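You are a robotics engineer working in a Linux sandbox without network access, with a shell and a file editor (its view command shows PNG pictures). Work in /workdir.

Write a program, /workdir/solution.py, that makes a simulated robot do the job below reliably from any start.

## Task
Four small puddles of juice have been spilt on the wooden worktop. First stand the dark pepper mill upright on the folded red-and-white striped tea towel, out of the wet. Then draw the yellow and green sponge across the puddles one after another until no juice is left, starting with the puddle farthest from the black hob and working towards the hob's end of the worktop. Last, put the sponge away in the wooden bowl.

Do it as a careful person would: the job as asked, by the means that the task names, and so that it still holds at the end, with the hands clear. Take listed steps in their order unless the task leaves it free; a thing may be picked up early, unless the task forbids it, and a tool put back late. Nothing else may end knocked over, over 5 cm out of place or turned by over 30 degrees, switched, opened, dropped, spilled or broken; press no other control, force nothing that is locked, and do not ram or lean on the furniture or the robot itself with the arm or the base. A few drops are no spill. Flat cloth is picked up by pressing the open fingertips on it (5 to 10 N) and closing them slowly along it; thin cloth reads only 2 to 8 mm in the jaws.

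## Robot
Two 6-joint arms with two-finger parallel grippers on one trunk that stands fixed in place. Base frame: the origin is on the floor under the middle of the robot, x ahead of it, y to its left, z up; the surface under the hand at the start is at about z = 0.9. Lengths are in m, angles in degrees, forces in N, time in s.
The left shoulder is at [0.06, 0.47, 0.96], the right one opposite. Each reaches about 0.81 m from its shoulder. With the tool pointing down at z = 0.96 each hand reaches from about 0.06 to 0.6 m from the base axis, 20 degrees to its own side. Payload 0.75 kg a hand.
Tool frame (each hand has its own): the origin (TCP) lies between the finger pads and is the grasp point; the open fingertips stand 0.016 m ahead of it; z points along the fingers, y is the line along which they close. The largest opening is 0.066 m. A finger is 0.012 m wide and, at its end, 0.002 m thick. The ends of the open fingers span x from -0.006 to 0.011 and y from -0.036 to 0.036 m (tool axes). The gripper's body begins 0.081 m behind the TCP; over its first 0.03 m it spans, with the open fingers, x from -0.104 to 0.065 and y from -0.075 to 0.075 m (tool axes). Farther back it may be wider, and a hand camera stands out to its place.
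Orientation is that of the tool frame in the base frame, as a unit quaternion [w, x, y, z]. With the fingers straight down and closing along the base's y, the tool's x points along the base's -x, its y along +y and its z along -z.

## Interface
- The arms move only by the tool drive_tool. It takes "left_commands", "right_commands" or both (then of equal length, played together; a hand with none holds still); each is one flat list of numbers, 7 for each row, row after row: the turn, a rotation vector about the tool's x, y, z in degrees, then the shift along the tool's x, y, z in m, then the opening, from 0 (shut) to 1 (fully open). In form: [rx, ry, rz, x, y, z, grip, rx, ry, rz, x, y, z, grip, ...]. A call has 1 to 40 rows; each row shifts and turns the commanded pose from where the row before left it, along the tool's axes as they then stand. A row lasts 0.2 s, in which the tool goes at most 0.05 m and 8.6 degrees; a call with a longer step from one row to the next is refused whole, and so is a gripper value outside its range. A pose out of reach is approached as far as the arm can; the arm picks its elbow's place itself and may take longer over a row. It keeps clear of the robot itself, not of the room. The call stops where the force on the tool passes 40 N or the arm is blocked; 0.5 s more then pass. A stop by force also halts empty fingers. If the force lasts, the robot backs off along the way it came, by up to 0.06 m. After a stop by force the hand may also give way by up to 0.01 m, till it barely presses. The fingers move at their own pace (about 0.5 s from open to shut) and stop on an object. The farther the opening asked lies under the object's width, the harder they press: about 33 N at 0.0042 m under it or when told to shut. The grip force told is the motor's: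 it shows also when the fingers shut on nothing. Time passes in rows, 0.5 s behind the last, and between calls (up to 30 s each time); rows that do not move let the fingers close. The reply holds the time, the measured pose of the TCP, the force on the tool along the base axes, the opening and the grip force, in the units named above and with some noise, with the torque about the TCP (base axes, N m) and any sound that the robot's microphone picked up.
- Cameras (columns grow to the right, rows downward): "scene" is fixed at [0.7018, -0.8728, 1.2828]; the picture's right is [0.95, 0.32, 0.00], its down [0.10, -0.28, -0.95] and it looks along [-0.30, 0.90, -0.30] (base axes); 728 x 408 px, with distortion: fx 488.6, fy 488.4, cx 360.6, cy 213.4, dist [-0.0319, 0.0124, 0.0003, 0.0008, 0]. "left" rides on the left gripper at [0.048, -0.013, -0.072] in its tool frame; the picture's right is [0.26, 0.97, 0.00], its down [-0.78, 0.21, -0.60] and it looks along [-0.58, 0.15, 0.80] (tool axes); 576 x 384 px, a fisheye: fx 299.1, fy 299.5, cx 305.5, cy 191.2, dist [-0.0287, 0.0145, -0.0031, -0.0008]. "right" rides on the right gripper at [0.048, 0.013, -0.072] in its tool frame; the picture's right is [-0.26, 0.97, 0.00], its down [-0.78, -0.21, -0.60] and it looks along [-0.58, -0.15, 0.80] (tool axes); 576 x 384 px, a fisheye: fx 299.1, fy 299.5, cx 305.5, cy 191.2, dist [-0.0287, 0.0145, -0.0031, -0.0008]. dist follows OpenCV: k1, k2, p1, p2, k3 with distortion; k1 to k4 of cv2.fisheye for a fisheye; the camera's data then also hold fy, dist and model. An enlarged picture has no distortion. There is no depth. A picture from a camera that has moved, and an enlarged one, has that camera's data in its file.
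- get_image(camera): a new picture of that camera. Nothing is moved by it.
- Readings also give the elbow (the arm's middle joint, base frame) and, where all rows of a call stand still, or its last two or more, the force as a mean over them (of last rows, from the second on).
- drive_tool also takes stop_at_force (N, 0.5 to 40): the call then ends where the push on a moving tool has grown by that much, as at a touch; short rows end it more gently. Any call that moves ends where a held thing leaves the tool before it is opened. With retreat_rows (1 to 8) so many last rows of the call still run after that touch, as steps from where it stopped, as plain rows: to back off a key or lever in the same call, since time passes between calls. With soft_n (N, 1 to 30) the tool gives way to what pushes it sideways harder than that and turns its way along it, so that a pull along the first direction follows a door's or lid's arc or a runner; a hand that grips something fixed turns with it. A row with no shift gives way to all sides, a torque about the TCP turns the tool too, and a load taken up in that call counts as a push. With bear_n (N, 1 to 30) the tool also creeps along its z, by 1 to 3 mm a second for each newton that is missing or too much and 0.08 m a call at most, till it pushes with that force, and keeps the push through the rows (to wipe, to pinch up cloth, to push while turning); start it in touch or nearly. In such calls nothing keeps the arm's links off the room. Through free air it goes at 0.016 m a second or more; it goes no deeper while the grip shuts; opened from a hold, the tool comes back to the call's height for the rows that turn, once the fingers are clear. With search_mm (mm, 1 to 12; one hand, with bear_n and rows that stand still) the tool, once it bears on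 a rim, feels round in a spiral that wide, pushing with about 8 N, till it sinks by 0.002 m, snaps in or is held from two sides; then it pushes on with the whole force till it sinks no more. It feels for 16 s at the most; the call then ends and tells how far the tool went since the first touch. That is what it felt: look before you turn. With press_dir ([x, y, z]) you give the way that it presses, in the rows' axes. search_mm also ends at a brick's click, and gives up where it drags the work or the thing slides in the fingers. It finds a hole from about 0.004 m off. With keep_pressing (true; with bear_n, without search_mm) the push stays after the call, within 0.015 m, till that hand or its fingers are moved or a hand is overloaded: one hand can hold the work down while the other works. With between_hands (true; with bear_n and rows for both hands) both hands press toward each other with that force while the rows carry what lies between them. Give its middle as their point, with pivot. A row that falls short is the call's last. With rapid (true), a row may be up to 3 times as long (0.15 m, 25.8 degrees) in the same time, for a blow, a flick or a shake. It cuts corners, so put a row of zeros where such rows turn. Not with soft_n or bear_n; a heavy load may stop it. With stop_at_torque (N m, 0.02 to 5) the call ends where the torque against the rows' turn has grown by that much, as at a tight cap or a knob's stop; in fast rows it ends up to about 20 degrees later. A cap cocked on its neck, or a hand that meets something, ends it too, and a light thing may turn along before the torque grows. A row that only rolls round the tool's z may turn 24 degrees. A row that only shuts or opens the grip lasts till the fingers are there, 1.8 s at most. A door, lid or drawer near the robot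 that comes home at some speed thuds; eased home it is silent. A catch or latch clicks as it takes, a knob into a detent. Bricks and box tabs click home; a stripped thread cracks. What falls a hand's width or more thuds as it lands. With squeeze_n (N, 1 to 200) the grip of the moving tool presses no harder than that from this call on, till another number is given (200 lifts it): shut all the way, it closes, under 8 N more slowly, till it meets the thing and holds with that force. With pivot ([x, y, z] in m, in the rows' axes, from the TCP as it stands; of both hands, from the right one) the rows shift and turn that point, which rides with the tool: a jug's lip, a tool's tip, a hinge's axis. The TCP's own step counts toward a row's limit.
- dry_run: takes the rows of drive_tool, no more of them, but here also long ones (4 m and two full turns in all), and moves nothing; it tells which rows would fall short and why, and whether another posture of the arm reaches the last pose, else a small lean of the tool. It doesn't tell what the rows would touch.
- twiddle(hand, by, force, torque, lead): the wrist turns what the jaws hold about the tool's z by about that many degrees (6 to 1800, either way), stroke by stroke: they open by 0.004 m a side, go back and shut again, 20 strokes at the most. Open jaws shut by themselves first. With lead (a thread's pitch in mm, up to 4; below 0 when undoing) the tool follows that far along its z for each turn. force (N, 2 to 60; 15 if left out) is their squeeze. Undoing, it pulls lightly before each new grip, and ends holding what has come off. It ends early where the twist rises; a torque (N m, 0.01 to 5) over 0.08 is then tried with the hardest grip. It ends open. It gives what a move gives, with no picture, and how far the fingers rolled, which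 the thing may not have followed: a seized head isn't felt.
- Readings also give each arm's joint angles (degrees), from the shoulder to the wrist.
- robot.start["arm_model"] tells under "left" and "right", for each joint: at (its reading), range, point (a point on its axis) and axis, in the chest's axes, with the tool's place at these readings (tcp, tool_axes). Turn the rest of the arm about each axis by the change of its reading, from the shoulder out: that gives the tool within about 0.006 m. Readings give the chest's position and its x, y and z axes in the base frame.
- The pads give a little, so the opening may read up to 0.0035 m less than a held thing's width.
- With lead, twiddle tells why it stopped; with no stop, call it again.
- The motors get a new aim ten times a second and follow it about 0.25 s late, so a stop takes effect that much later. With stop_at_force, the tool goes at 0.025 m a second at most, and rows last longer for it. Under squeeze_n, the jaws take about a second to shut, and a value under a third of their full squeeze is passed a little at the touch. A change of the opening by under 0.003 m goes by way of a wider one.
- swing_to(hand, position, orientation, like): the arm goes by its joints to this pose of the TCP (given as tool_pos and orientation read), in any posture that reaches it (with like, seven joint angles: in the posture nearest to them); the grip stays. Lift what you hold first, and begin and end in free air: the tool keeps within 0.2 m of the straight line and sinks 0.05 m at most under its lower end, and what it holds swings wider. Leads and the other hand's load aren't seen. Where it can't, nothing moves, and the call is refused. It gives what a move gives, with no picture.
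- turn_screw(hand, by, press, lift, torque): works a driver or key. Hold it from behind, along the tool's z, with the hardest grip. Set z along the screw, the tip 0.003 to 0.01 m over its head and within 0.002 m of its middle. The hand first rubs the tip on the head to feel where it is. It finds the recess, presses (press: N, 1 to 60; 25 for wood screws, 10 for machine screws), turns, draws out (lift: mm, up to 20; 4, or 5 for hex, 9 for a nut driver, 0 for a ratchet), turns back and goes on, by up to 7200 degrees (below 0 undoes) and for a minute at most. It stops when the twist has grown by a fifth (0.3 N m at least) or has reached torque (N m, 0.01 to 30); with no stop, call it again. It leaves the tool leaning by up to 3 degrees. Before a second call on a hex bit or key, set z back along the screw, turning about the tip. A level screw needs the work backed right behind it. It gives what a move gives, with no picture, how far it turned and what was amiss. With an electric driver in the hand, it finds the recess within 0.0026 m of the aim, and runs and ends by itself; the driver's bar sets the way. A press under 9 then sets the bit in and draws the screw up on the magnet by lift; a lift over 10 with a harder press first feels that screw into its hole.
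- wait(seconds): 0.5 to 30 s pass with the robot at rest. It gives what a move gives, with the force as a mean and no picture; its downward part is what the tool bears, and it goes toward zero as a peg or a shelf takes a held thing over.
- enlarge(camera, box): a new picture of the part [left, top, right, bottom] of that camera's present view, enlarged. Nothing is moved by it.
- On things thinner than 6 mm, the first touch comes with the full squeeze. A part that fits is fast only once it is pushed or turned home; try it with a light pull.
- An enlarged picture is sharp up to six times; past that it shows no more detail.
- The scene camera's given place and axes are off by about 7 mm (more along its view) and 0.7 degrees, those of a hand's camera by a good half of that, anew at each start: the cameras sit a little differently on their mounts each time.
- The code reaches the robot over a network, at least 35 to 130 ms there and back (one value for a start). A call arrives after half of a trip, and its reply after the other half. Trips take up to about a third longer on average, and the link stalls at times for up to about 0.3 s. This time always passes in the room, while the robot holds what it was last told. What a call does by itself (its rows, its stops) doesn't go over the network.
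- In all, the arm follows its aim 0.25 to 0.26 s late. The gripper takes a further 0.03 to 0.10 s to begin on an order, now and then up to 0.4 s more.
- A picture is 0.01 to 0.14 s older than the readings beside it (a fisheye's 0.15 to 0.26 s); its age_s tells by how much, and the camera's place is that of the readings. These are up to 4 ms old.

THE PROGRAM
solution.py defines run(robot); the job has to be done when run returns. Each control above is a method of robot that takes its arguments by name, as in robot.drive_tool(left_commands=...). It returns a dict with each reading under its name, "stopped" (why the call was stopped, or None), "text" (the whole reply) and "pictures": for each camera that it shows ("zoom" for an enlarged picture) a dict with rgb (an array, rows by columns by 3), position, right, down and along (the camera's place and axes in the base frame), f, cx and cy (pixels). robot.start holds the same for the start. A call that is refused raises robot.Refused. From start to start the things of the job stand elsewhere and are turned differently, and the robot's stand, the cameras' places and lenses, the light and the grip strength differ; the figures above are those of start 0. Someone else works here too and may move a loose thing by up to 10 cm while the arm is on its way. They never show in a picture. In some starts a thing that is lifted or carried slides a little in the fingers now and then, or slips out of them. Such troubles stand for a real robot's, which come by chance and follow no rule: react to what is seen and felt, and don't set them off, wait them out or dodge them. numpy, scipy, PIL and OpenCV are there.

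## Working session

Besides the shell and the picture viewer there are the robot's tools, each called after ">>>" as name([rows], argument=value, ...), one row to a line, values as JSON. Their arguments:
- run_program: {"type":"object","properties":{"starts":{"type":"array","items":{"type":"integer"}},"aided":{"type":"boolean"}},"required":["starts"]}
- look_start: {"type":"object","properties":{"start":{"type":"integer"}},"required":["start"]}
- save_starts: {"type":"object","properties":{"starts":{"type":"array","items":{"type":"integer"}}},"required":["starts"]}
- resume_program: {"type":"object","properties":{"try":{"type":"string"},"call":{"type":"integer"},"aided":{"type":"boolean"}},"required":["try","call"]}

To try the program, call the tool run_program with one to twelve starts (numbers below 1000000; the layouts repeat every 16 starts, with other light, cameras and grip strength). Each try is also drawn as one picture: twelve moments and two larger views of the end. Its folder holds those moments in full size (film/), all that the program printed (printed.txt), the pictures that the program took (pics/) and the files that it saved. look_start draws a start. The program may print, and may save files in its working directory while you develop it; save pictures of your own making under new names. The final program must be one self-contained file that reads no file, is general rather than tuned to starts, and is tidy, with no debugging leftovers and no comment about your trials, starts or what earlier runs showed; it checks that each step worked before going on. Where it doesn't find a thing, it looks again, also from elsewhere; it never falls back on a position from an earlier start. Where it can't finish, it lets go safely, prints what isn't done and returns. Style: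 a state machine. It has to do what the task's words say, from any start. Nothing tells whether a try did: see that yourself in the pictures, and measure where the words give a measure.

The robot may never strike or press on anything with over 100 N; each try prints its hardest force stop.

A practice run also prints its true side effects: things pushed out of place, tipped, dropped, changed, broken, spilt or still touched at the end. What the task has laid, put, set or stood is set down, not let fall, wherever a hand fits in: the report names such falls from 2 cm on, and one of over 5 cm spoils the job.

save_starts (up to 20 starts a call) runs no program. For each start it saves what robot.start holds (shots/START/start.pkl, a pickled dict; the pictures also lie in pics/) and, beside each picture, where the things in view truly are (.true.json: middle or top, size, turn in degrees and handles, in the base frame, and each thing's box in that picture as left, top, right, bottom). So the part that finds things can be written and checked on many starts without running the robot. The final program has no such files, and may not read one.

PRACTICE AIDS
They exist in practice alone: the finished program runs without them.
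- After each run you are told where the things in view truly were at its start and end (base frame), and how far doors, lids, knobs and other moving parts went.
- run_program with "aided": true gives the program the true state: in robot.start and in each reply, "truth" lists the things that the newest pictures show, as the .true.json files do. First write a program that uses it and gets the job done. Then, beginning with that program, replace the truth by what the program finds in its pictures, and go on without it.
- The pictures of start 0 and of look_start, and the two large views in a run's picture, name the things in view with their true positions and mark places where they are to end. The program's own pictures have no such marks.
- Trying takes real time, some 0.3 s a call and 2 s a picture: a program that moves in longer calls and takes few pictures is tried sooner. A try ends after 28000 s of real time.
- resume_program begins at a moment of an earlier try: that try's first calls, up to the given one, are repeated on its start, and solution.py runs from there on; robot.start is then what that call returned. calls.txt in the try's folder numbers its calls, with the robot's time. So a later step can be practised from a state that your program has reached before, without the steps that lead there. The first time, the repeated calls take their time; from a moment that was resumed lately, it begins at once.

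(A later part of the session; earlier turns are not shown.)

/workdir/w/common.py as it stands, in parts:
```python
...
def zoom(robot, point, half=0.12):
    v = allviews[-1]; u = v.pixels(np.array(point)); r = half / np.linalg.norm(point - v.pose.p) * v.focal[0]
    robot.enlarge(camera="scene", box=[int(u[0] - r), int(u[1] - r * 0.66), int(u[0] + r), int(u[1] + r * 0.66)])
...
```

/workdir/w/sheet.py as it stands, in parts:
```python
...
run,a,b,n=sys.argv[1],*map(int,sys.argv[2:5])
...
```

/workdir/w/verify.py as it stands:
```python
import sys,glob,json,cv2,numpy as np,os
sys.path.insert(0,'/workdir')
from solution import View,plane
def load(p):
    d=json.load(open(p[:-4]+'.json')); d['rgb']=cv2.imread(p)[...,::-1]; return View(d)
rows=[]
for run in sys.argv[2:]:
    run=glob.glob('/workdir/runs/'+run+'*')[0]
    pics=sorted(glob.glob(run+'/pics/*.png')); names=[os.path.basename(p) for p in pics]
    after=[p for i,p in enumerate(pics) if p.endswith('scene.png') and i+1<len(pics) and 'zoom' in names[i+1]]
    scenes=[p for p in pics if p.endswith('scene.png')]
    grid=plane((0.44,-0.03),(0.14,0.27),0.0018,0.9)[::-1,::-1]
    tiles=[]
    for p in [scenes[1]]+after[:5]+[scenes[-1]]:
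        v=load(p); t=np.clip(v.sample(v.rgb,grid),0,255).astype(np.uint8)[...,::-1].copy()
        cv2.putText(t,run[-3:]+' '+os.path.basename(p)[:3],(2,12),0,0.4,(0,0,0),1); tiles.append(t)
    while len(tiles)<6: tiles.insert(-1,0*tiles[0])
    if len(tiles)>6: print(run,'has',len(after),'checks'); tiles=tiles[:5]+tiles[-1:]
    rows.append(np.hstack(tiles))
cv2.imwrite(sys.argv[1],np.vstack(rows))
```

>>> run_program(starts=[730001,730011,730013,730006,730002,730010,730003,730017,730027,730029,730000,730004])

```text
start 730001: the program ran to its end; ended at 247 s after 174 calls; force stops 0; side effects: none; picture: runs/070_start730001/film.png
truly, at the start (base frame, m): pepper mill middle [0.632, 0.172, 0.937], turned -40.0 degrees; folded tea towel middle [0.466, 0.298, 0.908], turned -144.0 degrees; sponge middle [0.607, -0.064, 0.916]; wooden bowl middle [0.625, -0.279, 0.931], turned 102.0 degrees
truly, at the end (base frame, m): pepper mill middle [0.474, 0.295, 0.954], turned -38.0 degrees; folded tea towel middle [0.466, 0.298, 0.908], turned -144.0 degrees; sponge middle [0.627, -0.279, 0.937]; wooden bowl middle [0.628, -0.279, 0.931], turned 103.0 degrees; head of the pepper mill middle [0.474, 0.295, 1.021], turned to 0.0 degrees (shut 0.0, open 360.0); kitchen scale tare button middle [0.584, -0.625, 0.919], slid to -0.0 (shut 0.0, open 0.002)
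truly, parts that move: kitchen scale tare button slides from 0 (shut) to 2 (open) mm: -0 at the start, -0 to -0 on the way, -0 at the end; head of the pepper mill turns from 0 (shut) to 360 (open) degrees: 0 at the start, 0 to 0 on the way, 0 at the end; right double base unit door turns from 0 (shut) to 108 (open) degrees: 0 at the start, 0 to 0 on the way, 0 at the end; top drawer slides from 0 (shut) to 495 (open) mm: 0 at the start, 0 to 0 on the way, 0 at the end
Done.

start 730011: the program ran to its end; ended at 252 s after 166 calls; force stops 0; side effects: none; picture: runs/070_start730011/film.png
truly, at the start (base frame, m): pepper mill middle [0.582, 0.272, 0.937], turned -40.0 degrees; folded tea towel middle [0.357, 0.408, 0.908], turned -158.0 degrees; sponge middle [0.618, 0.003, 0.916]; wooden bowl middle [0.584, -0.244, 0.931], turned -89.0 degrees; head of the pepper mill middle [0.582, 0.272, 1.004], turned to 0.0 degrees (shut 0.0, open 360.0); kitchen scale tare button middle [0.534, -0.525, 0.919], slid to -0.0 (shut 0.0, open 0.002); top of the pepper mill middle [0.582, 0.272, 0.972], turned -40.0 degrees; tied bunch of rosemary middle [0.659, 0.323, 1.055], turned -89.0 degrees; kitchen scale middle [0.62, -0.47, 0.909], turned -90.0 degrees; ramekin middle [0.57, -0.66, 0.923], turned -90.0 degrees; faceted glass middle [0.672, 0.313, 0.948], turned -40.0 degrees
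truly, at the end (base frame, m): pepper mill middle [0.363, 0.403, 0.954], turned -31.0 degrees; folded tea towel middle [0.357, 0.408, 0.908], turned -158.0 degrees; sponge middle [0.591, -0.244, 0.937]; wooden bowl middle [0.589, -0.243, 0.931], turned -88.0 degrees; head of the pepper mill middle [0.363, 0.403, 1.021], turned to -0.0 degrees (shut 0.0, open 360.0); kitchen scale tare button middle [0.534, -0.525, 0.919], slid to -0.0 (shut 0.0, open 0.002); ramekin middle [0.57, -0.66, 0.923], turned -90.0 degrees; kitchen scale middle [0.62, -0.47, 0.909], turned -90.0 degrees
truly, parts that move: head of the pepper mill turns from 0 (shut) to 360 (open) degrees: 0 at the start, 0 to 0 on the way, -0 at the end; kitchen scale tare button slides from 0 (shut) to 2 (open) mm: -0 at the start, -0 to -0 on the way, -0 at the end; right double base unit door turns from 0 (shut) to 108 (open) degrees: 0 at the start, 0 to 0 on the way, 0 at the end
Done.

start 730013: the program ran to its end; ended at 266 s after 176 calls; force stops 0; side effects: none; picture: runs/070_start730013/film.png
truly, at the start (base frame, m): pepper mill middle [0.632, 0.272, 0.937], turned -40.0 degrees; folded tea towel middle [0.385, 0.37, 0.908], turned -49.0 degrees; sponge middle [0.617, 0.036, 0.916]; wooden bowl middle [0.635, -0.222, 0.931], turned -81.0 degrees; kitchen scale tare button middle [0.584, -0.525, 0.919], slid to -0.0 (shut 0.0, open 0.002); ramekin middle [0.62, -0.66, 0.923], turned -90.0 degrees; kitchen scale middle [0.67, -0.47, 0.909], turned -90.0 degrees
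truly, at the end (base frame, m): pepper mill middle [0.383, 0.369, 0.954], turned -38.0 degrees; folded tea towel middle [0.385, 0.37, 0.908], turned -49.0 degrees; sponge middle [0.637, -0.222, 0.937]; wooden bowl middle [0.636, -0.222, 0.931], turned -81.0 degrees; head of the pepper mill middle [0.383, 0.369, 1.021], turned to -0.0 degrees (shut 0.0, open 360.0); top of the pepper mill middle [0.383, 0.369, 0.989], turned -38.0 degrees; kitchen scale tare button middle [0.584, -0.525, 0.919], slid to -0.0 (shut 0.0, open 0.002)
truly, parts that move: kitchen scale tare button slides from 0 (shut) to 2 (open) mm: -0 at the start, -0 to -0 on the way, -0 at the end; head of the pepper mill turns from 0 (shut) to 360 (open) degrees: 0 at the start, 0 to 0 on the way, -0 at the end; right double base unit door turns from 0 (shut) to 108 (open) degrees: 0 at the start, 0 to 0 on the way, 0 at the end
Done.

start 730006: the program ran to its end; ended at 291 s after 191 calls; force stops 0; side effects: none; picture: runs/070_start730006/film.png
truly, at the start (base frame, m): pepper mill middle [0.632, 0.172, 0.937], turned -40.0 degrees; folded tea towel middle [0.355, 0.323, 0.908], turned -15.0 degrees; sponge middle [0.64, 0.052, 0.916]; wooden bowl middle [0.618, -0.358, 0.931], turned -88.0 degrees
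truly, at the end (base frame, m): pepper mill middle [0.361, 0.317, 0.954], turned -39.0 degrees; folded tea towel middle [0.355, 0.323, 0.908], turned -15.0 degrees; sponge middle [0.619, -0.361, 0.937]; wooden bowl middle [0.618, -0.358, 0.931], turned -89.0 degrees; head of the pepper mill middle [0.361, 0.317, 1.021], turned to 0.0 degrees (shut 0.0, open 360.0); kitchen scale tare button middle [0.584, -0.625, 0.919], slid to -0.0 (shut 0.0, open 0.002)
truly, parts that move: kitchen scale tare button slides from 0 (shut) to 2 (open) mm: -0 at the start, -0 to -0 on the way, -0 at the end; head of the pepper mill turns from 0 (shut) to 360 (open) degrees: 0 at the start, 0 to 0 on the way, 0 at the end; right double base unit door turns from 0 (shut) to 108 (open) degrees: 0 at the start, 0 to 0 on the way, 0 at the end
Done.

start 730002: the program ran to its end; ended at 291 s after 193 calls; force stops 0; side effects: none; picture: runs/070_start730002/film.png
truly, at the start (base frame, m): pepper mill middle [0.582, 0.272, 0.937], turned -40.0 degrees; folded tea towel middle [0.314, 0.436, 0.908], turned 119.0 degrees; sponge middle [0.534, 0.118, 0.916]; wooden bowl middle [0.508, -0.27, 0.931], turned 150.0 degrees; kitchen scale tare button middle [0.534, -0.525, 0.919], slid to -0.0 (shut 0.0, open 0.002); kitchen scale middle [0.62, -0.47, 0.909], turned -90.0 degrees; ramekin middle [0.57, -0.66, 0.923], turned -90.0 degrees
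truly, at the end (base frame, m): pepper mill middle [0.322, 0.438, 0.954], turned -25.0 degrees; folded tea towel middle [0.314, 0.436, 0.908], turned 119.0 degrees; sponge middle [0.508, -0.271, 0.937]; wooden bowl middle [0.508, -0.27, 0.931], turned 150.0 degrees; head of the pepper mill middle [0.322, 0.438, 1.021], turned to -0.0 degrees (shut 0.0, open 360.0); kitchen scale tare button middle [0.534, -0.525, 0.919], slid to -0.0 (shut 0.0, open 0.002); ramekin middle [0.57, -0.66, 0.923], turned -90.0 degrees; kitchen scale middle [0.62, -0.47, 0.909], turned -90.0 degrees
truly, parts that move: kitchen scale tare button slides from 0 (shut) to 2 (open) mm: -0 at the start, -0 to -0 on the way, -0 at the end; head of the pepper mill turns from 0 (shut) to 360 (open) degrees: 0 at the start, 0 to 0 on the way, -0 at the end; right double base unit door turns from 0 (shut) to 108 (open) degrees: 0 at the start, 0 to 0 on the way, 0 at the end
Done.

start 730010: the program ran to its end; ended at 244 s after 170 calls; force stops 0; side effects: none; picture: runs/070_start730010/film.png
truly, at the start (base frame, m): pepper mill middle [0.582, 0.222, 0.937], turned -40.0 degrees; folded tea towel middle [0.335, 0.4, 0.908], turned -99.0 degrees; sponge middle [0.541, -0.086, 0.916]; wooden bowl middle [0.489, -0.314, 0.931], turned 101.0 degrees
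truly, at the end (base frame, m): pepper mill middle [0.345, 0.402, 0.954], turned -29.0 degrees; folded tea towel middle [0.335, 0.4, 0.908], turned -99.0 degrees; sponge middle [0.491, -0.312, 0.937]; wooden bowl middle [0.49, -0.313, 0.931], turned 101.0 degrees; head of the pepper mill middle [0.345, 0.402, 1.021], turned to -0.0 degrees (shut 0.0, open 360.0); kitchen scale tare button middle [0.534, -0.575, 0.919], slid to -0.0 (shut 0.0, open 0.002); kitchen scale middle [0.62, -0.52, 0.909], turned -90.0 degrees; ramekin middle [0.57, -0.71, 0.923], turned -90.0 degrees
truly, parts that move: head of the pepper mill turns from 0 (shut) to 360 (open) degrees: 0 at the start, 0 to 0 on the way, -0 at the end; kitchen scale tare button slides from 0 (shut) to 2 (open) mm: -0 at the start, -0 to -0 on the way, -0 at the end; right double base unit door turns from 0 (shut) to 108 (open) degrees: 0 at the start, 0 to 0 on the way, 0 at the end
Done.

start 730003: the program ran to its end; ended at 275 s after 188 calls; force stops 0; side effects: none; picture: runs/070_start730003/film.png
truly, at the start (base frame, m): pepper mill middle [0.582, 0.122, 0.937], turned -40.0 degrees; folded tea towel middle [0.386, 0.285, 0.908], turned -151.0 degrees; sponge middle [0.581, -0.177, 0.916]; wooden bowl middle [0.566, -0.352, 0.931], turned -99.0 degrees
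truly, at the end (base frame, m): pepper mill middle [0.388, 0.282, 0.954], turned -36.0 degrees; folded tea towel middle [0.386, 0.285, 0.908], turned -151.0 degrees; sponge middle [0.565, -0.348, 0.937]; wooden bowl middle [0.566, -0.352, 0.931], turned -99.0 degrees; head of the pepper mill middle [0.388, 0.282, 1.021], turned to -0.0 degrees (shut 0.0, open 360.0); kitchen scale tare button middle [0.534, -0.675, 0.919], slid to -0.0 (shut 0.0, open 0.002)
truly, parts that move: head of the pepper mill turns from 0 (shut) to 360 (open) degrees: 0 at the start, 0 to 0 on the way, -0 at the end; kitchen scale tare button slides from 0 (shut) to 2 (open) mm: -0 at the start, -0 to -0 on the way, -0 at the end; right double base unit door turns from 0 (shut) to 108 (open) degrees: 0 at the start, 0 to 0 on the way, 0 at the end
Done.

start 730017: the program ran to its end; ended at 233 s after 160 calls; force stops 0; side effects: none; picture: runs/070_start730017/film.png
truly, at the start (base frame, m): pepper mill middle [0.632, 0.172, 0.937], turned -40.0 degrees; folded tea towel middle [0.466, 0.298, 0.908], turned -144.0 degrees; sponge middle [0.607, -0.064, 0.916]; wooden bowl middle [0.625, -0.279, 0.931], turned 102.0 degrees
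truly, at the end (base frame, m): pepper mill middle [0.473, 0.297, 0.954], turned -36.0 degrees; folded tea towel middle [0.466, 0.298, 0.908], turned -144.0 degrees; sponge middle [0.617, -0.276, 0.94]; wooden bowl middle [0.625, -0.279, 0.931], turned 102.0 degrees; head of the pepper mill middle [0.473, 0.297, 1.021], turned to -0.0 degrees (shut 0.0, open 360.0); kitchen scale tare button middle [0.584, -0.625, 0.919], slid to -0.0 (shut 0.0, open 0.002)
truly, parts that move: kitchen scale tare button slides from 0 (shut) to 2 (open) mm: -0 at the start, -0 to -0 on the way, -0 at the end; head of the pepper mill turns from 0 (shut) to 360 (open) degrees: 0 at the start, 0 to 0 on the way, -0 at the end; right double base unit door turns from 0 (shut) to 108 (open) degrees: 0 at the start, 0 to 0 on the way, 0 at the end
Done.

start 730027: the program ran to its end; ended at 242 s after 166 calls; force stops 0; side effects: none; picture: runs/070_start730027/film.png
truly, at the start (base frame, m): pepper mill middle [0.582, 0.272, 0.937], turned -40.0 degrees; folded tea towel middle [0.357, 0.408, 0.908], turned -158.0 degrees; sponge middle [0.618, 0.003, 0.916]; wooden bowl middle [0.584, -0.244, 0.931], turned -89.0 degrees
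truly, at the end (base frame, m): pepper mill middle [0.362, 0.405, 0.954], turned -28.0 degrees; folded tea towel middle [0.357, 0.408, 0.908], turned -158.0 degrees; sponge middle [0.593, -0.245, 0.94]; wooden bowl middle [0.584, -0.244, 0.931], turned -89.0 degrees; head of the pepper mill middle [0.362, 0.405, 1.021], turned to 0.9 degrees (shut 0.0, open 360.0); kitchen scale tare button middle [0.534, -0.525, 0.919], slid to -0.0 (shut 0.0, open 0.002); ramekin middle [0.57, -0.66, 0.923], turned -90.0 degrees; kitchen scale middle [0.62, -0.47, 0.909], turned -90.0 degrees
truly, parts that move: head of the pepper mill turns from 0 (shut) to 360 (open) degrees: 0 at the start, 0 to 0.9 on the way, 0.9 at the end; kitchen scale tare button slides from 0 (shut) to 2 (open) mm: -0 at the start, -0 to -0 on the way, -0 at the end; right double base unit door turns from 0 (shut) to 108 (open) degrees: 0 at the start, 0 to 0 on the way, 0 at the end
Done.

start 730029: the program ran to its end; ended at 269 s after 176 calls; force stops 0; side effects: none; picture: runs/070_start730029/film.png
truly, at the start (base frame, m): pepper mill middle [0.632, 0.272, 0.937], turned -40.0 degrees; folded tea towel middle [0.385, 0.37, 0.908], turned -49.0 degrees; sponge middle [0.617, 0.036, 0.916]; wooden bowl middle [0.635, -0.222, 0.931], turned -81.0 degrees; kitchen scale tare button middle [0.584, -0.525, 0.919], slid to -0.0 (shut 0.0, open 0.002); ramekin middle [0.62, -0.66, 0.923], turned -90.0 degrees; kitchen scale middle [0.67, -0.47, 0.909], turned -90.0 degrees
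truly, at the end (base frame, m): pepper mill middle [0.382, 0.368, 0.954], turned -35.0 degrees; folded tea towel middle [0.385, 0.37, 0.908], turned -49.0 degrees; sponge middle [0.638, -0.222, 0.937]; wooden bowl middle [0.637, -0.222, 0.931], turned -81.0 degrees; head of the pepper mill middle [0.382, 0.368, 1.021], turned to 0.3 degrees (shut 0.0, open 360.0); kitchen scale tare button middle [0.584, -0.525, 0.919], slid to -0.0 (shut 0.0, open 0.002)
truly, parts that move: kitchen scale tare button slides from 0 (shut) to 2 (open) mm: -0 at the start, -0 to -0 on the way, -0 at the end; head of the pepper mill turns from 0 (shut) to 360 (open) degrees: 0 at the start, 0 to 0.3 on the way, 0.3 at the end; right double base unit door turns from 0 (shut) to 108 (open) degrees: 0 at the start, 0 to 0 on the way, 0 at the end
Done.

start 730000: the program ran to its end; ended at 232 s after 160 calls; force stops 0; side effects: none; picture: runs/070_start730000/film.png
truly, at the start (base frame, m): pepper mill middle [0.632, 0.222, 0.937], turned -40.0 degrees; folded tea towel middle [0.445, 0.328, 0.908], turned -1.0 degrees; sponge middle [0.632, -0.012, 0.916]; wooden bowl middle [0.581, -0.324, 0.931], turned -74.0 degrees
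truly, at the end (base frame, m): pepper mill middle [0.451, 0.324, 0.954], turned -36.0 degrees; folded tea towel middle [0.445, 0.328, 0.908], turned -1.0 degrees; sponge middle [0.584, -0.322, 0.937]; wooden bowl middle [0.582, -0.324, 0.931], turned -74.0 degrees; head of the pepper mill middle [0.451, 0.324, 1.021], turned to -0.0 degrees (shut 0.0, open 360.0); kitchen scale tare button middle [0.584, -0.575, 0.919], slid to -0.0 (shut 0.0, open 0.002)
truly, parts that move: head of the pepper mill turns from 0 (shut) to 360 (open) degrees: 0 at the start, 0 to 0 on the way, -0 at the end; kitchen scale tare button slides from 0 (shut) to 2 (open) mm: -0 at the start, -0 to -0 on the way, -0 at the end; right double base unit door turns from 0 (shut) to 108 (open) degrees: 0 at the start, 0 to 0 on the way, 0 at the end
Done.

start 730004: the program ran to its end; ended at 255 s after 178 calls; force stops 0; side effects: none; picture: runs/070_start730004/film.png
truly, at the start (base frame, m): pepper mill middle [0.582, 0.272, 0.937], turned -40.0 degrees; folded tea towel middle [0.395, 0.482, 0.908], turned 166.0 degrees; sponge middle [0.596, -0.048, 0.916]; wooden bowl middle [0.572, -0.246, 0.931], turned -86.0 degrees; head of the pepper mill middle [0.582, 0.272, 1.004], turned to 0.0 degrees (shut 0.0, open 360.0); kitchen scale tare button middle [0.534, -0.525, 0.919], slid to -0.0 (shut 0.0, open 0.002); tied bunch of rosemary middle [0.659, 0.323, 1.055], turned -89.0 degrees; kitchen scale middle [0.62, -0.47, 0.909], turned -90.0 degrees; ramekin middle [0.57, -0.66, 0.923], turned -90.0 degrees; faceted glass middle [0.672, 0.313, 0.948], turned -40.0 degrees
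truly, at the end (base frame, m): pepper mill middle [0.397, 0.48, 0.954], turned -17.0 degrees; folded tea towel middle [0.395, 0.482, 0.908], turned 166.0 degrees; sponge middle [0.574, -0.246, 0.937]; wooden bowl middle [0.572, -0.246, 0.931], turned -86.0 degrees; head of the pepper mill middle [0.397, 0.48, 1.021], turned to 0.0 degrees (shut 0.0, open 360.0); kitchen scale tare button middle [0.534, -0.525, 0.919], slid to -0.0 (shut 0.0, open 0.002); ramekin middle [0.57, -0.66, 0.923], turned -90.0 degrees
truly, parts that move: head of the pepper mill turns from 0 (shut) to 360 (open) degrees: 0 at the start, 0 to 0 on the way, 0 at the end; kitchen scale tare button slides from 0 (shut) to 2 (open) mm: -0 at the start, -0 to -0 on the way, -0 at the end; right double base unit door turns from 0 (shut) to 108 (open) degrees: 0 at the start, 0 to 0 on the way, 0 at the end
Done.
```

>>> run_program(starts=[880005,880007,880008,880009,880012,880014,880015,21607,21608,21609,21614,21615])

```text
start 880005: the program ran to its end; ended at 243 s after 165 calls; force stops 0; side effects: none; picture: runs/071_start880005/film.png
truly, at the start (base frame, m): pepper mill middle [0.582, 0.222, 0.937], turned -40.0 degrees; folded tea towel middle [0.403, 0.397, 0.908], turned 19.0 degrees; sponge middle [0.551, 0.038, 0.916]; wooden bowl middle [0.509, -0.316, 0.931], turned 138.0 degrees; head of the pepper mill middle [0.582, 0.222, 1.004], turned to 0.0 degrees (shut 0.0, open 360.0); tied bunch of rosemary middle [0.659, 0.273, 1.055], turned -89.0 degrees; faceted glass middle [0.672, 0.263, 0.948], turned -40.0 degrees
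truly, at the end (base frame, m): pepper mill middle [0.397, 0.389, 0.954], turned -29.0 degrees; folded tea towel middle [0.403, 0.397, 0.908], turned 19.0 degrees; sponge middle [0.51, -0.319, 0.937]; wooden bowl middle [0.511, -0.316, 0.931], turned 139.0 degrees; head of the pepper mill middle [0.397, 0.389, 1.021], turned to 0.0 degrees (shut 0.0, open 360.0); kitchen scale tare button middle [0.534, -0.575, 0.919], slid to -0.0 (shut 0.0, open 0.002); kitchen scale middle [0.62, -0.52, 0.909], turned -90.0 degrees; ramekin middle [0.57, -0.71, 0.923], turned -90.0 degrees
truly, parts that move: head of the pepper mill turns from 0 (shut) to 360 (open) degrees: 0 at the start, 0 to 0 on the way, 0 at the end; kitchen scale tare button slides from 0 (shut) to 2 (open) mm: -0 at the start, -0 to -0 on the way, -0 at the end; right double base unit door turns from 0 (shut) to 108 (open) degrees: 0 at the start, 0 to 0 on the way, 0 at the end
Done.

start 880007: the program ran to its end; ended at 252 s after 170 calls; force stops 0; side effects: none; picture: runs/071_start880007/film.png
truly, at the start (base frame, m): pepper mill middle [0.582, 0.222, 0.937], turned -40.0 degrees; folded tea towel middle [0.423, 0.383, 0.908], turned 159.0 degrees; sponge middle [0.577, -0.051, 0.916]; wooden bowl middle [0.585, -0.23, 0.931], turned -90.0 degrees; head of the pepper mill middle [0.582, 0.222, 1.004], turned to 0.0 degrees (shut 0.0, open 360.0)
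truly, at the end (base frame, m): pepper mill middle [0.424, 0.378, 0.954], turned -28.0 degrees; folded tea towel middle [0.423, 0.383, 0.908], turned 159.0 degrees; sponge middle [0.587, -0.232, 0.937]; wooden bowl middle [0.585, -0.23, 0.931], turned -90.0 degrees; head of the pepper mill middle [0.424, 0.378, 1.021], turned to -0.0 degrees (shut 0.0, open 360.0); top of the pepper mill middle [0.424, 0.378, 0.989], turned -28.0 degrees; kitchen scale tare button middle [0.534, -0.575, 0.919], slid to -0.0 (shut 0.0, open 0.002); kitchen scale middle [0.62, -0.52, 0.909], turned -90.0 degrees; ramekin middle [0.57, -0.71, 0.923], turned -90.0 degrees
truly, parts that move: head of the pepper mill turns from 0 (shut) to 360 (open) degrees: 0 at the start, 0 to 0 on the way, -0 at the end; kitchen scale tare button slides from 0 (shut) to 2 (open) mm: -0 at the start, -0 to -0 on the way, -0 at the end; right double base unit door turns from 0 (shut) to 108 (open) degrees: 0 at the start, 0 to 0 on the way, 0 at the end
Done.

start 880008: the program ran to its end; ended at 231 s after 158 calls; force stops 0; side effects: none; picture: runs/071_start880008/film.png
truly, at the start (base frame, m): pepper mill middle [0.582, 0.122, 0.937], turned -40.0 degrees; folded tea towel middle [0.401, 0.2, 0.908], turned 118.0 degrees; sponge middle [0.622, -0.183, 0.916]; wooden bowl middle [0.575, -0.37, 0.931], turned -173.0 degrees
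truly, at the end (base frame, m): pepper mill middle [0.4, 0.199, 0.954], turned -46.0 degrees; folded tea towel middle [0.401, 0.2, 0.908], turned 118.0 degrees; sponge middle [0.577, -0.37, 0.937]; wooden bowl middle [0.575, -0.37, 0.931], turned -173.0 degrees; head of the pepper mill middle [0.4, 0.199, 1.021], turned to 0.0 degrees (shut 0.0, open 360.0); kitchen scale tare button middle [0.534, -0.675, 0.919], slid to -0.0 (shut 0.0, open 0.002)
truly, parts that move: head of the pepper mill turns from 0 (shut) to 360 (open) degrees: 0 at the start, 0 to 0 on the way, 0 at the end; kitchen scale tare button slides from 0 (shut) to 2 (open) mm: -0 at the start, -0 to -0 on the way, -0 at the end; right double base unit door turns from 0 (shut) to 108 (open) degrees: 0 at the start, 0 to 0 on the way, 0 at the end
Done.

start 880009: the program ran to its end; ended at 254 s after 172 calls; force stops 0; side effects: none; picture: runs/071_start880009/film.png
truly, at the start (base frame, m): pepper mill middle [0.582, 0.122, 0.937], turned -40.0 degrees; folded tea towel middle [0.409, 0.296, 0.908], turned 23.0 degrees; sponge middle [0.563, -0.11, 0.916]; wooden bowl middle [0.471, -0.399, 0.931], turned -3.0 degrees
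truly, at the end (base frame, m): pepper mill middle [0.412, 0.291, 0.954], turned -33.0 degrees; folded tea towel middle [0.409, 0.296, 0.908], turned 23.0 degrees; sponge middle [0.473, -0.399, 0.937]; wooden bowl middle [0.471, -0.399, 0.931], turned -3.0 degrees; head of the pepper mill middle [0.412, 0.291, 1.021], turned to 0.0 degrees (shut 0.0, open 360.0); kitchen scale tare button middle [0.534, -0.675, 0.919], slid to -0.0 (shut 0.0, open 0.002)
truly, parts that move: head of the pepper mill turns from 0 (shut) to 360 (open) degrees: 0 at the start, 0 to 0 on the way, 0 at the end; kitchen scale tare button slides from 0 (shut) to 2 (open) mm: -0 at the start, -0 to -0 on the way, -0 at the end; right double base unit door turns from 0 (shut) to 108 (open) degrees: 0 at the start, 0 to 0 on the way, 0 at the end
Done.

start 880012: the program ran to its end; ended at 273 s after 183 calls; force stops 0; side effects: none; picture: runs/071_start880012/film.png
truly, at the start (base frame, m): pepper mill middle [0.582, 0.222, 0.937], turned -40.0 degrees; folded tea towel middle [0.38, 0.301, 0.908], turned 75.0 degrees; sponge middle [0.63, 0.003, 0.916]; wooden bowl middle [0.564, -0.306, 0.931], turned -41.0 degrees
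truly, at the end (base frame, m): pepper mill middle [0.387, 0.3, 0.954], turned -42.0 degrees; folded tea towel middle [0.38, 0.301, 0.908], turned 75.0 degrees; sponge middle [0.567, -0.306, 0.937]; wooden bowl middle [0.564, -0.306, 0.931], turned -41.0 degrees; head of the pepper mill middle [0.387, 0.3, 1.021], turned to -0.0 degrees (shut 0.0, open 360.0); top of the pepper mill middle [0.387, 0.3, 0.989], turned -42.0 degrees; kitchen scale tare button middle [0.534, -0.575, 0.919], slid to -0.0 (shut 0.0, open 0.002); ramekin middle [0.57, -0.71, 0.923], turned -90.0 degrees; kitchen scale middle [0.62, -0.52, 0.909], turned -90.0 degrees
truly, parts that move: head of the pepper mill turns from 0 (shut) to 360 (open) degrees: 0 at the start, 0 to 0 on the way, -0 at the end; kitchen scale tare button slides from 0 (shut) to 2 (open) mm: -0 at the start, -0 to -0 on the way, -0 at the end; right double base unit door turns from 0 (shut) to 108 (open) degrees: 0 at the start, 0 to 0 on the way, 0 at the end
Done.

start 880014: the program ran to its end; ended at 238 s after 169 calls; force stops 0; side effects: none; picture: runs/071_start880014/film.png
truly, at the start (base frame, m): pepper mill middle [0.582, 0.122, 0.937], turned -40.0 degrees; folded tea towel middle [0.369, 0.316, 0.908], turned -127.0 degrees; sponge middle [0.592, -0.08, 0.916]; wooden bowl middle [0.576, -0.303, 0.931], turned -13.0 degrees; head of the pepper mill middle [0.582, 0.122, 1.004], turned to 0.0 degrees (shut 0.0, open 360.0)
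truly, at the end (base frame, m): pepper mill middle [0.375, 0.314, 0.954], turned -33.0 degrees; folded tea towel middle [0.369, 0.316, 0.908], turned -127.0 degrees; sponge middle [0.578, -0.303, 0.937]; wooden bowl middle [0.576, -0.303, 0.931], turned -13.0 degrees; head of the pepper mill middle [0.375, 0.314, 1.021], turned to -0.0 degrees (shut 0.0, open 360.0); kitchen scale tare button middle [0.534, -0.675, 0.919], slid to -0.0 (shut 0.0, open 0.002)
truly, parts that move: head of the pepper mill turns from 0 (shut) to 360 (open) degrees: 0 at the start, 0 to 0 on the way, -0 at the end; kitchen scale tare button slides from 0 (shut) to 2 (open) mm: -0 at the start, -0 to -0 on the way, -0 at the end; right double base unit door turns from 0 (shut) to 108 (open) degrees: 0 at the start, 0 to 0 on the way, 0 at the end
Done.

start 880015: the program ran to its end; ended at 378 s after 246 calls; force stops 0; side effects: none; picture: runs/071_start880015/film.png
truly, at the start (base frame, m): pepper mill middle [0.582, 0.122, 0.937], turned -40.0 degrees; folded tea towel middle [0.395, 0.262, 0.908], turned 123.0 degrees; sponge middle [0.571, -0.17, 0.916]; wooden bowl middle [0.485, -0.428, 0.931], turned 175.0 degrees
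truly, at the end (base frame, m): pepper mill middle [0.396, 0.261, 0.954], turned -39.0 degrees; folded tea towel middle [0.395, 0.262, 0.908], turned 123.0 degrees; sponge middle [0.49, -0.426, 0.94]; wooden bowl middle [0.485, -0.428, 0.931], turned 175.0 degrees; head of the pepper mill middle [0.396, 0.261, 1.021], turned to 0.0 degrees (shut 0.0, open 360.0); kitchen scale tare button middle [0.534, -0.675, 0.919], slid to -0.0 (shut 0.0, open 0.002)
truly, parts that move: head of the pepper mill turns from 0 (shut) to 360 (open) degrees: 0 at the start, 0 to 0 on the way, 0 at the end; kitchen scale tare button slides from 0 (shut) to 2 (open) mm: -0 at the start, -0 to -0 on the way, -0 at the end; right double base unit door turns from 0 (shut) to 108 (open) degrees: 0 at the start, 0 to 0 on the way, 0 at the end
Done.

start 21607: the program ran to its end; ended at 261 s after 180 calls; force stops 0; side effects: none; picture: runs/071_start21607/film.png
truly, at the start (base frame, m): pepper mill middle [0.582, 0.222, 0.937], turned -40.0 degrees; folded tea towel middle [0.423, 0.383, 0.908], turned 159.0 degrees; sponge middle [0.577, -0.051, 0.916]; wooden bowl middle [0.585, -0.23, 0.931], turned -90.0 degrees
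truly, at the end (base frame, m): pepper mill middle [0.425, 0.38, 0.954], turned -28.0 degrees; folded tea towel middle [0.423, 0.383, 0.908], turned 159.0 degrees; sponge middle [0.587, -0.231, 0.937]; wooden bowl middle [0.585, -0.23, 0.931], turned -90.0 degrees; head of the pepper mill middle [0.425, 0.38, 1.021], turned to -0.0 degrees (shut 0.0, open 360.0); kitchen scale tare button middle [0.534, -0.575, 0.919], slid to -0.0 (shut 0.0, open 0.002)
truly, parts that move: head of the pepper mill turns from 0 (shut) to 360 (open) degrees: 0 at the start, 0 to 0 on the way, -0 at the end; kitchen scale tare button slides from 0 (shut) to 2 (open) mm: -0 at the start, -0 to -0 on the way, -0 at the end; right double base unit door turns from 0 (shut) to 108 (open) degrees: 0 at the start, 0 to 0 on the way, 0 at the end
Done.

start 21608: the program ran to its end; ended at 450 s after 307 calls; force stops 0; side effects: sponge is still touched; picture: runs/071_start21608/film.png
truly, at the start (base frame, m): pepper mill middle [0.582, 0.122, 0.937], turned -40.0 degrees; folded tea towel middle [0.401, 0.2, 0.908], turned 118.0 degrees; sponge middle [0.622, -0.183, 0.916]; wooden bowl middle [0.575, -0.37, 0.931], turned -173.0 degrees
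truly, at the end (base frame, m): pepper mill middle [0.398, 0.199, 0.954], turned -51.0 degrees; folded tea towel middle [0.401, 0.2, 0.908], turned 118.0 degrees; sponge middle [0.261, -0.522, 1.146]; wooden bowl middle [0.575, -0.37, 0.931], turned -173.0 degrees; head of the pepper mill middle [0.398, 0.199, 1.021], turned to -0.1 degrees (shut 0.0, open 360.0); kitchen scale tare button middle [0.534, -0.675, 0.919], slid to -0.0 (shut 0.0, open 0.002)
truly, parts that move: kitchen scale tare button slides from 0 (shut) to 2 (open) mm: -0 at the start, -0 to -0 on the way, -0 at the end; head of the pepper mill turns from 0 (shut) to 360 (open) degrees: 0 at the start, -0.1 to 0 on the way, -0.1 at the end; right double base unit door turns from 0 (shut) to 108 (open) degrees: 0 at the start, 0 to 0 on the way, 0 at the end
check_sponge: the sponge is not to be seen
Not done: the sponge is not in the bowl.

start 21609: the program ran to its end; ended at 256 s after 175 calls; force stops 0; side effects: none; picture: runs/071_start21609/film.png
truly, at the start (base frame, m): pepper mill middle [0.582, 0.122, 0.937], turned -40.0 degrees; folded tea towel middle [0.409, 0.296, 0.908], turned 23.0 degrees; sponge middle [0.563, -0.11, 0.916]; wooden bowl middle [0.471, -0.399, 0.931], turned -3.0 degrees; head of the pepper mill middle [0.582, 0.122, 1.004], turned to 0.0 degrees (shut 0.0, open 360.0); top of the pepper mill middle [0.582, 0.122, 0.972], turned -40.0 degrees
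truly, at the end (base frame, m): pepper mill middle [0.4, 0.288, 0.954], turned -35.0 degrees; folded tea towel middle [0.409, 0.296, 0.908], turned 23.0 degrees; sponge middle [0.471, -0.391, 0.94]; wooden bowl middle [0.473, -0.4, 0.931], turned -2.0 degrees; head of the pepper mill middle [0.4, 0.288, 1.021], turned to -0.0 degrees (shut 0.0, open 360.0); kitchen scale tare button middle [0.534, -0.675, 0.919], slid to -0.0 (shut 0.0, open 0.002)
truly, parts that move: head of the pepper mill turns from 0 (shut) to 360 (open) degrees: 0 at the start, 0 to 0 on the way, -0 at the end; kitchen scale tare button slides from 0 (shut) to 2 (open) mm: -0 at the start, -0 to -0 on the way, -0 at the end; right double base unit door turns from 0 (shut) to 108 (open) degrees: 0 at the start, 0 to 0 on the way, 0 at the end
Done.

start 21614: the program ran to its end; ended at 238 s after 167 calls; force stops 0; side effects: none; picture: runs/071_start21614/film.png
truly, at the start (base frame, m): pepper mill middle [0.582, 0.122, 0.937], turned -40.0 degrees; folded tea towel middle [0.369, 0.316, 0.908], turned -127.0 degrees; sponge middle [0.592, -0.08, 0.916]; wooden bowl middle [0.576, -0.303, 0.931], turned -13.0 degrees
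truly, at the end (base frame, m): pepper mill middle [0.376, 0.314, 0.954], turned -33.0 degrees; folded tea towel middle [0.369, 0.316, 0.908], turned -127.0 degrees; sponge middle [0.578, -0.304, 0.937]; wooden bowl middle [0.576, -0.303, 0.931], turned -13.0 degrees; head of the pepper mill middle [0.376, 0.314, 1.021], turned to -0.0 degrees (shut 0.0, open 360.0); kitchen scale tare button middle [0.534, -0.675, 0.919], slid to -0.0 (shut 0.0, open 0.002)
truly, parts that move: head of the pepper mill turns from 0 (shut) to 360 (open) degrees: 0 at the start, 0 to 0 on the way, -0 at the end; kitchen scale tare button slides from 0 (shut) to 2 (open) mm: -0 at the start, -0 to -0 on the way, -0 at the end; right double base unit door turns from 0 (shut) to 108 (open) degrees: 0 at the start, 0 to 0 on the way, 0 at the end
Done.

start 21615: the program ran to its end; ended at 266 s after 180 calls; force stops 0; side effects: none; picture: runs/071_start21615/film.png
truly, at the start (base frame, m): pepper mill middle [0.582, 0.122, 0.937], turned -40.0 degrees; folded tea towel middle [0.395, 0.262, 0.908], turned 123.0 degrees; sponge middle [0.571, -0.17, 0.916]; wooden bowl middle [0.485, -0.428, 0.931], turned 175.0 degrees
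truly, at the end (base frame, m): pepper mill middle [0.395, 0.259, 0.954], turned -39.0 degrees; folded tea towel middle [0.395, 0.262, 0.908], turned 123.0 degrees; sponge middle [0.488, -0.43, 0.937]; wooden bowl middle [0.485, -0.428, 0.931], turned 175.0 degrees; head of the pepper mill middle [0.395, 0.259, 1.021], turned to 0.0 degrees (shut 0.0, open 360.0); kitchen scale tare button middle [0.534, -0.675, 0.919], slid to -0.0 (shut 0.0, open 0.002)
truly, parts that move: kitchen scale tare button slides from 0 (shut) to 2 (open) mm: -0 at the start, -0 to -0 on the way, -0 at the end; head of the pepper mill turns from 0 (shut) to 360 (open) degrees: 0 at the start, 0 to 0 on the way, 0 at the end; right double base unit door turns from 0 (shut) to 108 (open) degrees: 0 at the start, 0 to 0 on the way, 0 at the end
Done.
```

```bash
cd /workdir; A=$(ls runs | grep ^070); B=$(ls runs | grep ^071); python3 w/verify.py w/a.png $A; python3 w/verify.py w/a2.png $B; cat > w/verify3.py <<'EOF'
import sys,glob,cv2,numpy as np,os
rows=[]
for run in sys.argv[2:]:
    run='/workdir/runs/'+run
    N=[os.path.basename(p) for p in sorted(glob.glob(run+'/pics/*.png'))]
    last=max(i for i,n in enumerate(N) if 'zoom' in n)
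    z=sorted(glob.glob(run+'/pics/*zoom.png'))[::2]
    print(run[-16:], 'sway pictures', sum('right' in n for n in N[last:])-1, 'checks', len(z), repr(open(run+'/printed.txt').read()))
    t=[cv2.resize(cv2.imread(p),(192,128),interpolation=cv2.INTER_AREA) for p in z]
    for p,i in zip(z,t): cv2.putText(i,run[-3:]+' '+os.path.basename(p)[:3],(2,12),0,0.4,(0,0,0),1)
    rows.append(np.hstack((t+[0*t[0]]*5)[:5]))
h=len(rows)//2
cv2.imwrite(sys.argv[1],np.hstack([np.vstack(rows[:h]),np.vstack(rows[h:])]))
EOF
python3 w/verify3.py w/b.png $A $B
```

```text
/workdir/runs/070_start730001 has 5 checks
/workdir/runs/070_start730002 has 5 checks
/workdir/runs/070_start730003 has 5 checks
/workdir/runs/070_start730006 has 5 checks
/workdir/runs/071_start21607 has 5 checks
/workdir/runs/071_start21615 has 6 checks
/workdir/runs/071_start880015 has 8 checks
/070_start730000 sway pictures 2 checks 4 'Done.\n'
/070_start730001 sway pictures 2 checks 5 'Done.\n'
/070_start730002 sway pictures 2 checks 5 'Done.\n'
/070_start730003 sway pictures 2 checks 5 'Done.\n'
/070_start730004 sway pictures 2 checks 4 'Done.\n'
/070_start730006 sway pictures 2 checks 5 'Done.\n'
/070_start730010 sway pictures 2 checks 4 'Done.\n'
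/070_start730011 sway pictures 2 checks 4 'Done.\n'
/070_start730013 sway pictures 2 checks 4 'Done.\n'
/070_start730017 sway pictures 2 checks 4 'Done.\n'
/070_start730027 sway pictures 2 checks 4 'Done.\n'
/070_start730029 sway pictures 2 checks 4 'Done.\n'
s/071_start21607 sway pictures 2 checks 5 'Done.\n'
s/071_start21608 sway pictures 25 checks 4 'check_sponge: the sponge is not to be seen\nNot done: the sponge is not in the bowl.\n'
s/071_start21609 sway pictures 3 checks 4 'Done.\n'
s/071_start21614 sway pictures 2 checks 4 'Done.\n'
s/071_start21615 sway pictures 2 checks 6 'Done.\n'
/071_start880005 sway pictures 2 checks 4 'Done.\n'
/071_start880007 sway pictures 2 checks 4 'Done.\n'
/071_start880008 sway pictures 2 checks 4 'Done.\n'
/071_start880009 sway pictures 2 checks 4 'Done.\n'
/071_start880012 sway pictures 2 checks 4 'Done.\n'
/071_start880014 sway pictures 2 checks 4 'Done.\n'
/071_start880015 sway pictures 2 checks 8 'Done.\n'
```

```bash
cd /workdir; cp w/a.png w/j070.png; cp w/a2.png w/j071.png; cp w/b.png w/z070.png; cat w/sheet.py | head -20; python3 - <<'EOF'
import glob,cv2,numpy as np,os
def sheet(P,out,n=5):
    T=[]
    for p in P:
        i=cv2.resize(cv2.imread(p),(400,260),interpolation=cv2.INTER_AREA); cv2.putText(i,p.split('/')[-1],(2,14),0,0.5,(255,0,0),1); T.append(i)
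    while len(T)%n: T.append(0*T[0])
    cv2.imwrite(out,np.vstack([np.hstack(T[i:i+n]) for i in range(0,len(T),n)]))
P=sorted(glob.glob('/workdir/runs/071_start21608/pics/*.png'))
z=max(i for i,n in enumerate(P) if 'zoom' in n)
sheet(P[z+1:z+16],'/workdir/w/a.png')
P=sorted(glob.glob('/workdir/runs/071_start880015/pics/*zoom.png'))
sheet(P,'/workdir/w/b.png',4)
EOF
```

```text
from lib import *
import sys,replay
run,a,b,n=sys.argv[1],*map(int,sys.argv[2:5])
D=pickle.load(open(f'/workdir/runs/{run}/log.pkl','rb'));ims=[]
W=1680//n
for i,(name,k,r) in enumerate(D['log']):
    if a<=i+1<=b:
        for c,p in r['pictures'].items():
            if len(sys.argv)>5 and c not in sys.argv[5:]: continue
            im=cv2.imdecode(p['rgb'],1);im=cv2.resize(im,(W,W*2//3),interpolation=cv2.INTER_AREA);cv2.putText(im,f'{i+1} {c}',(3,16),0,0.55,(0,255,255),2);ims.append(im)
save('a',grid(ims,n))
```

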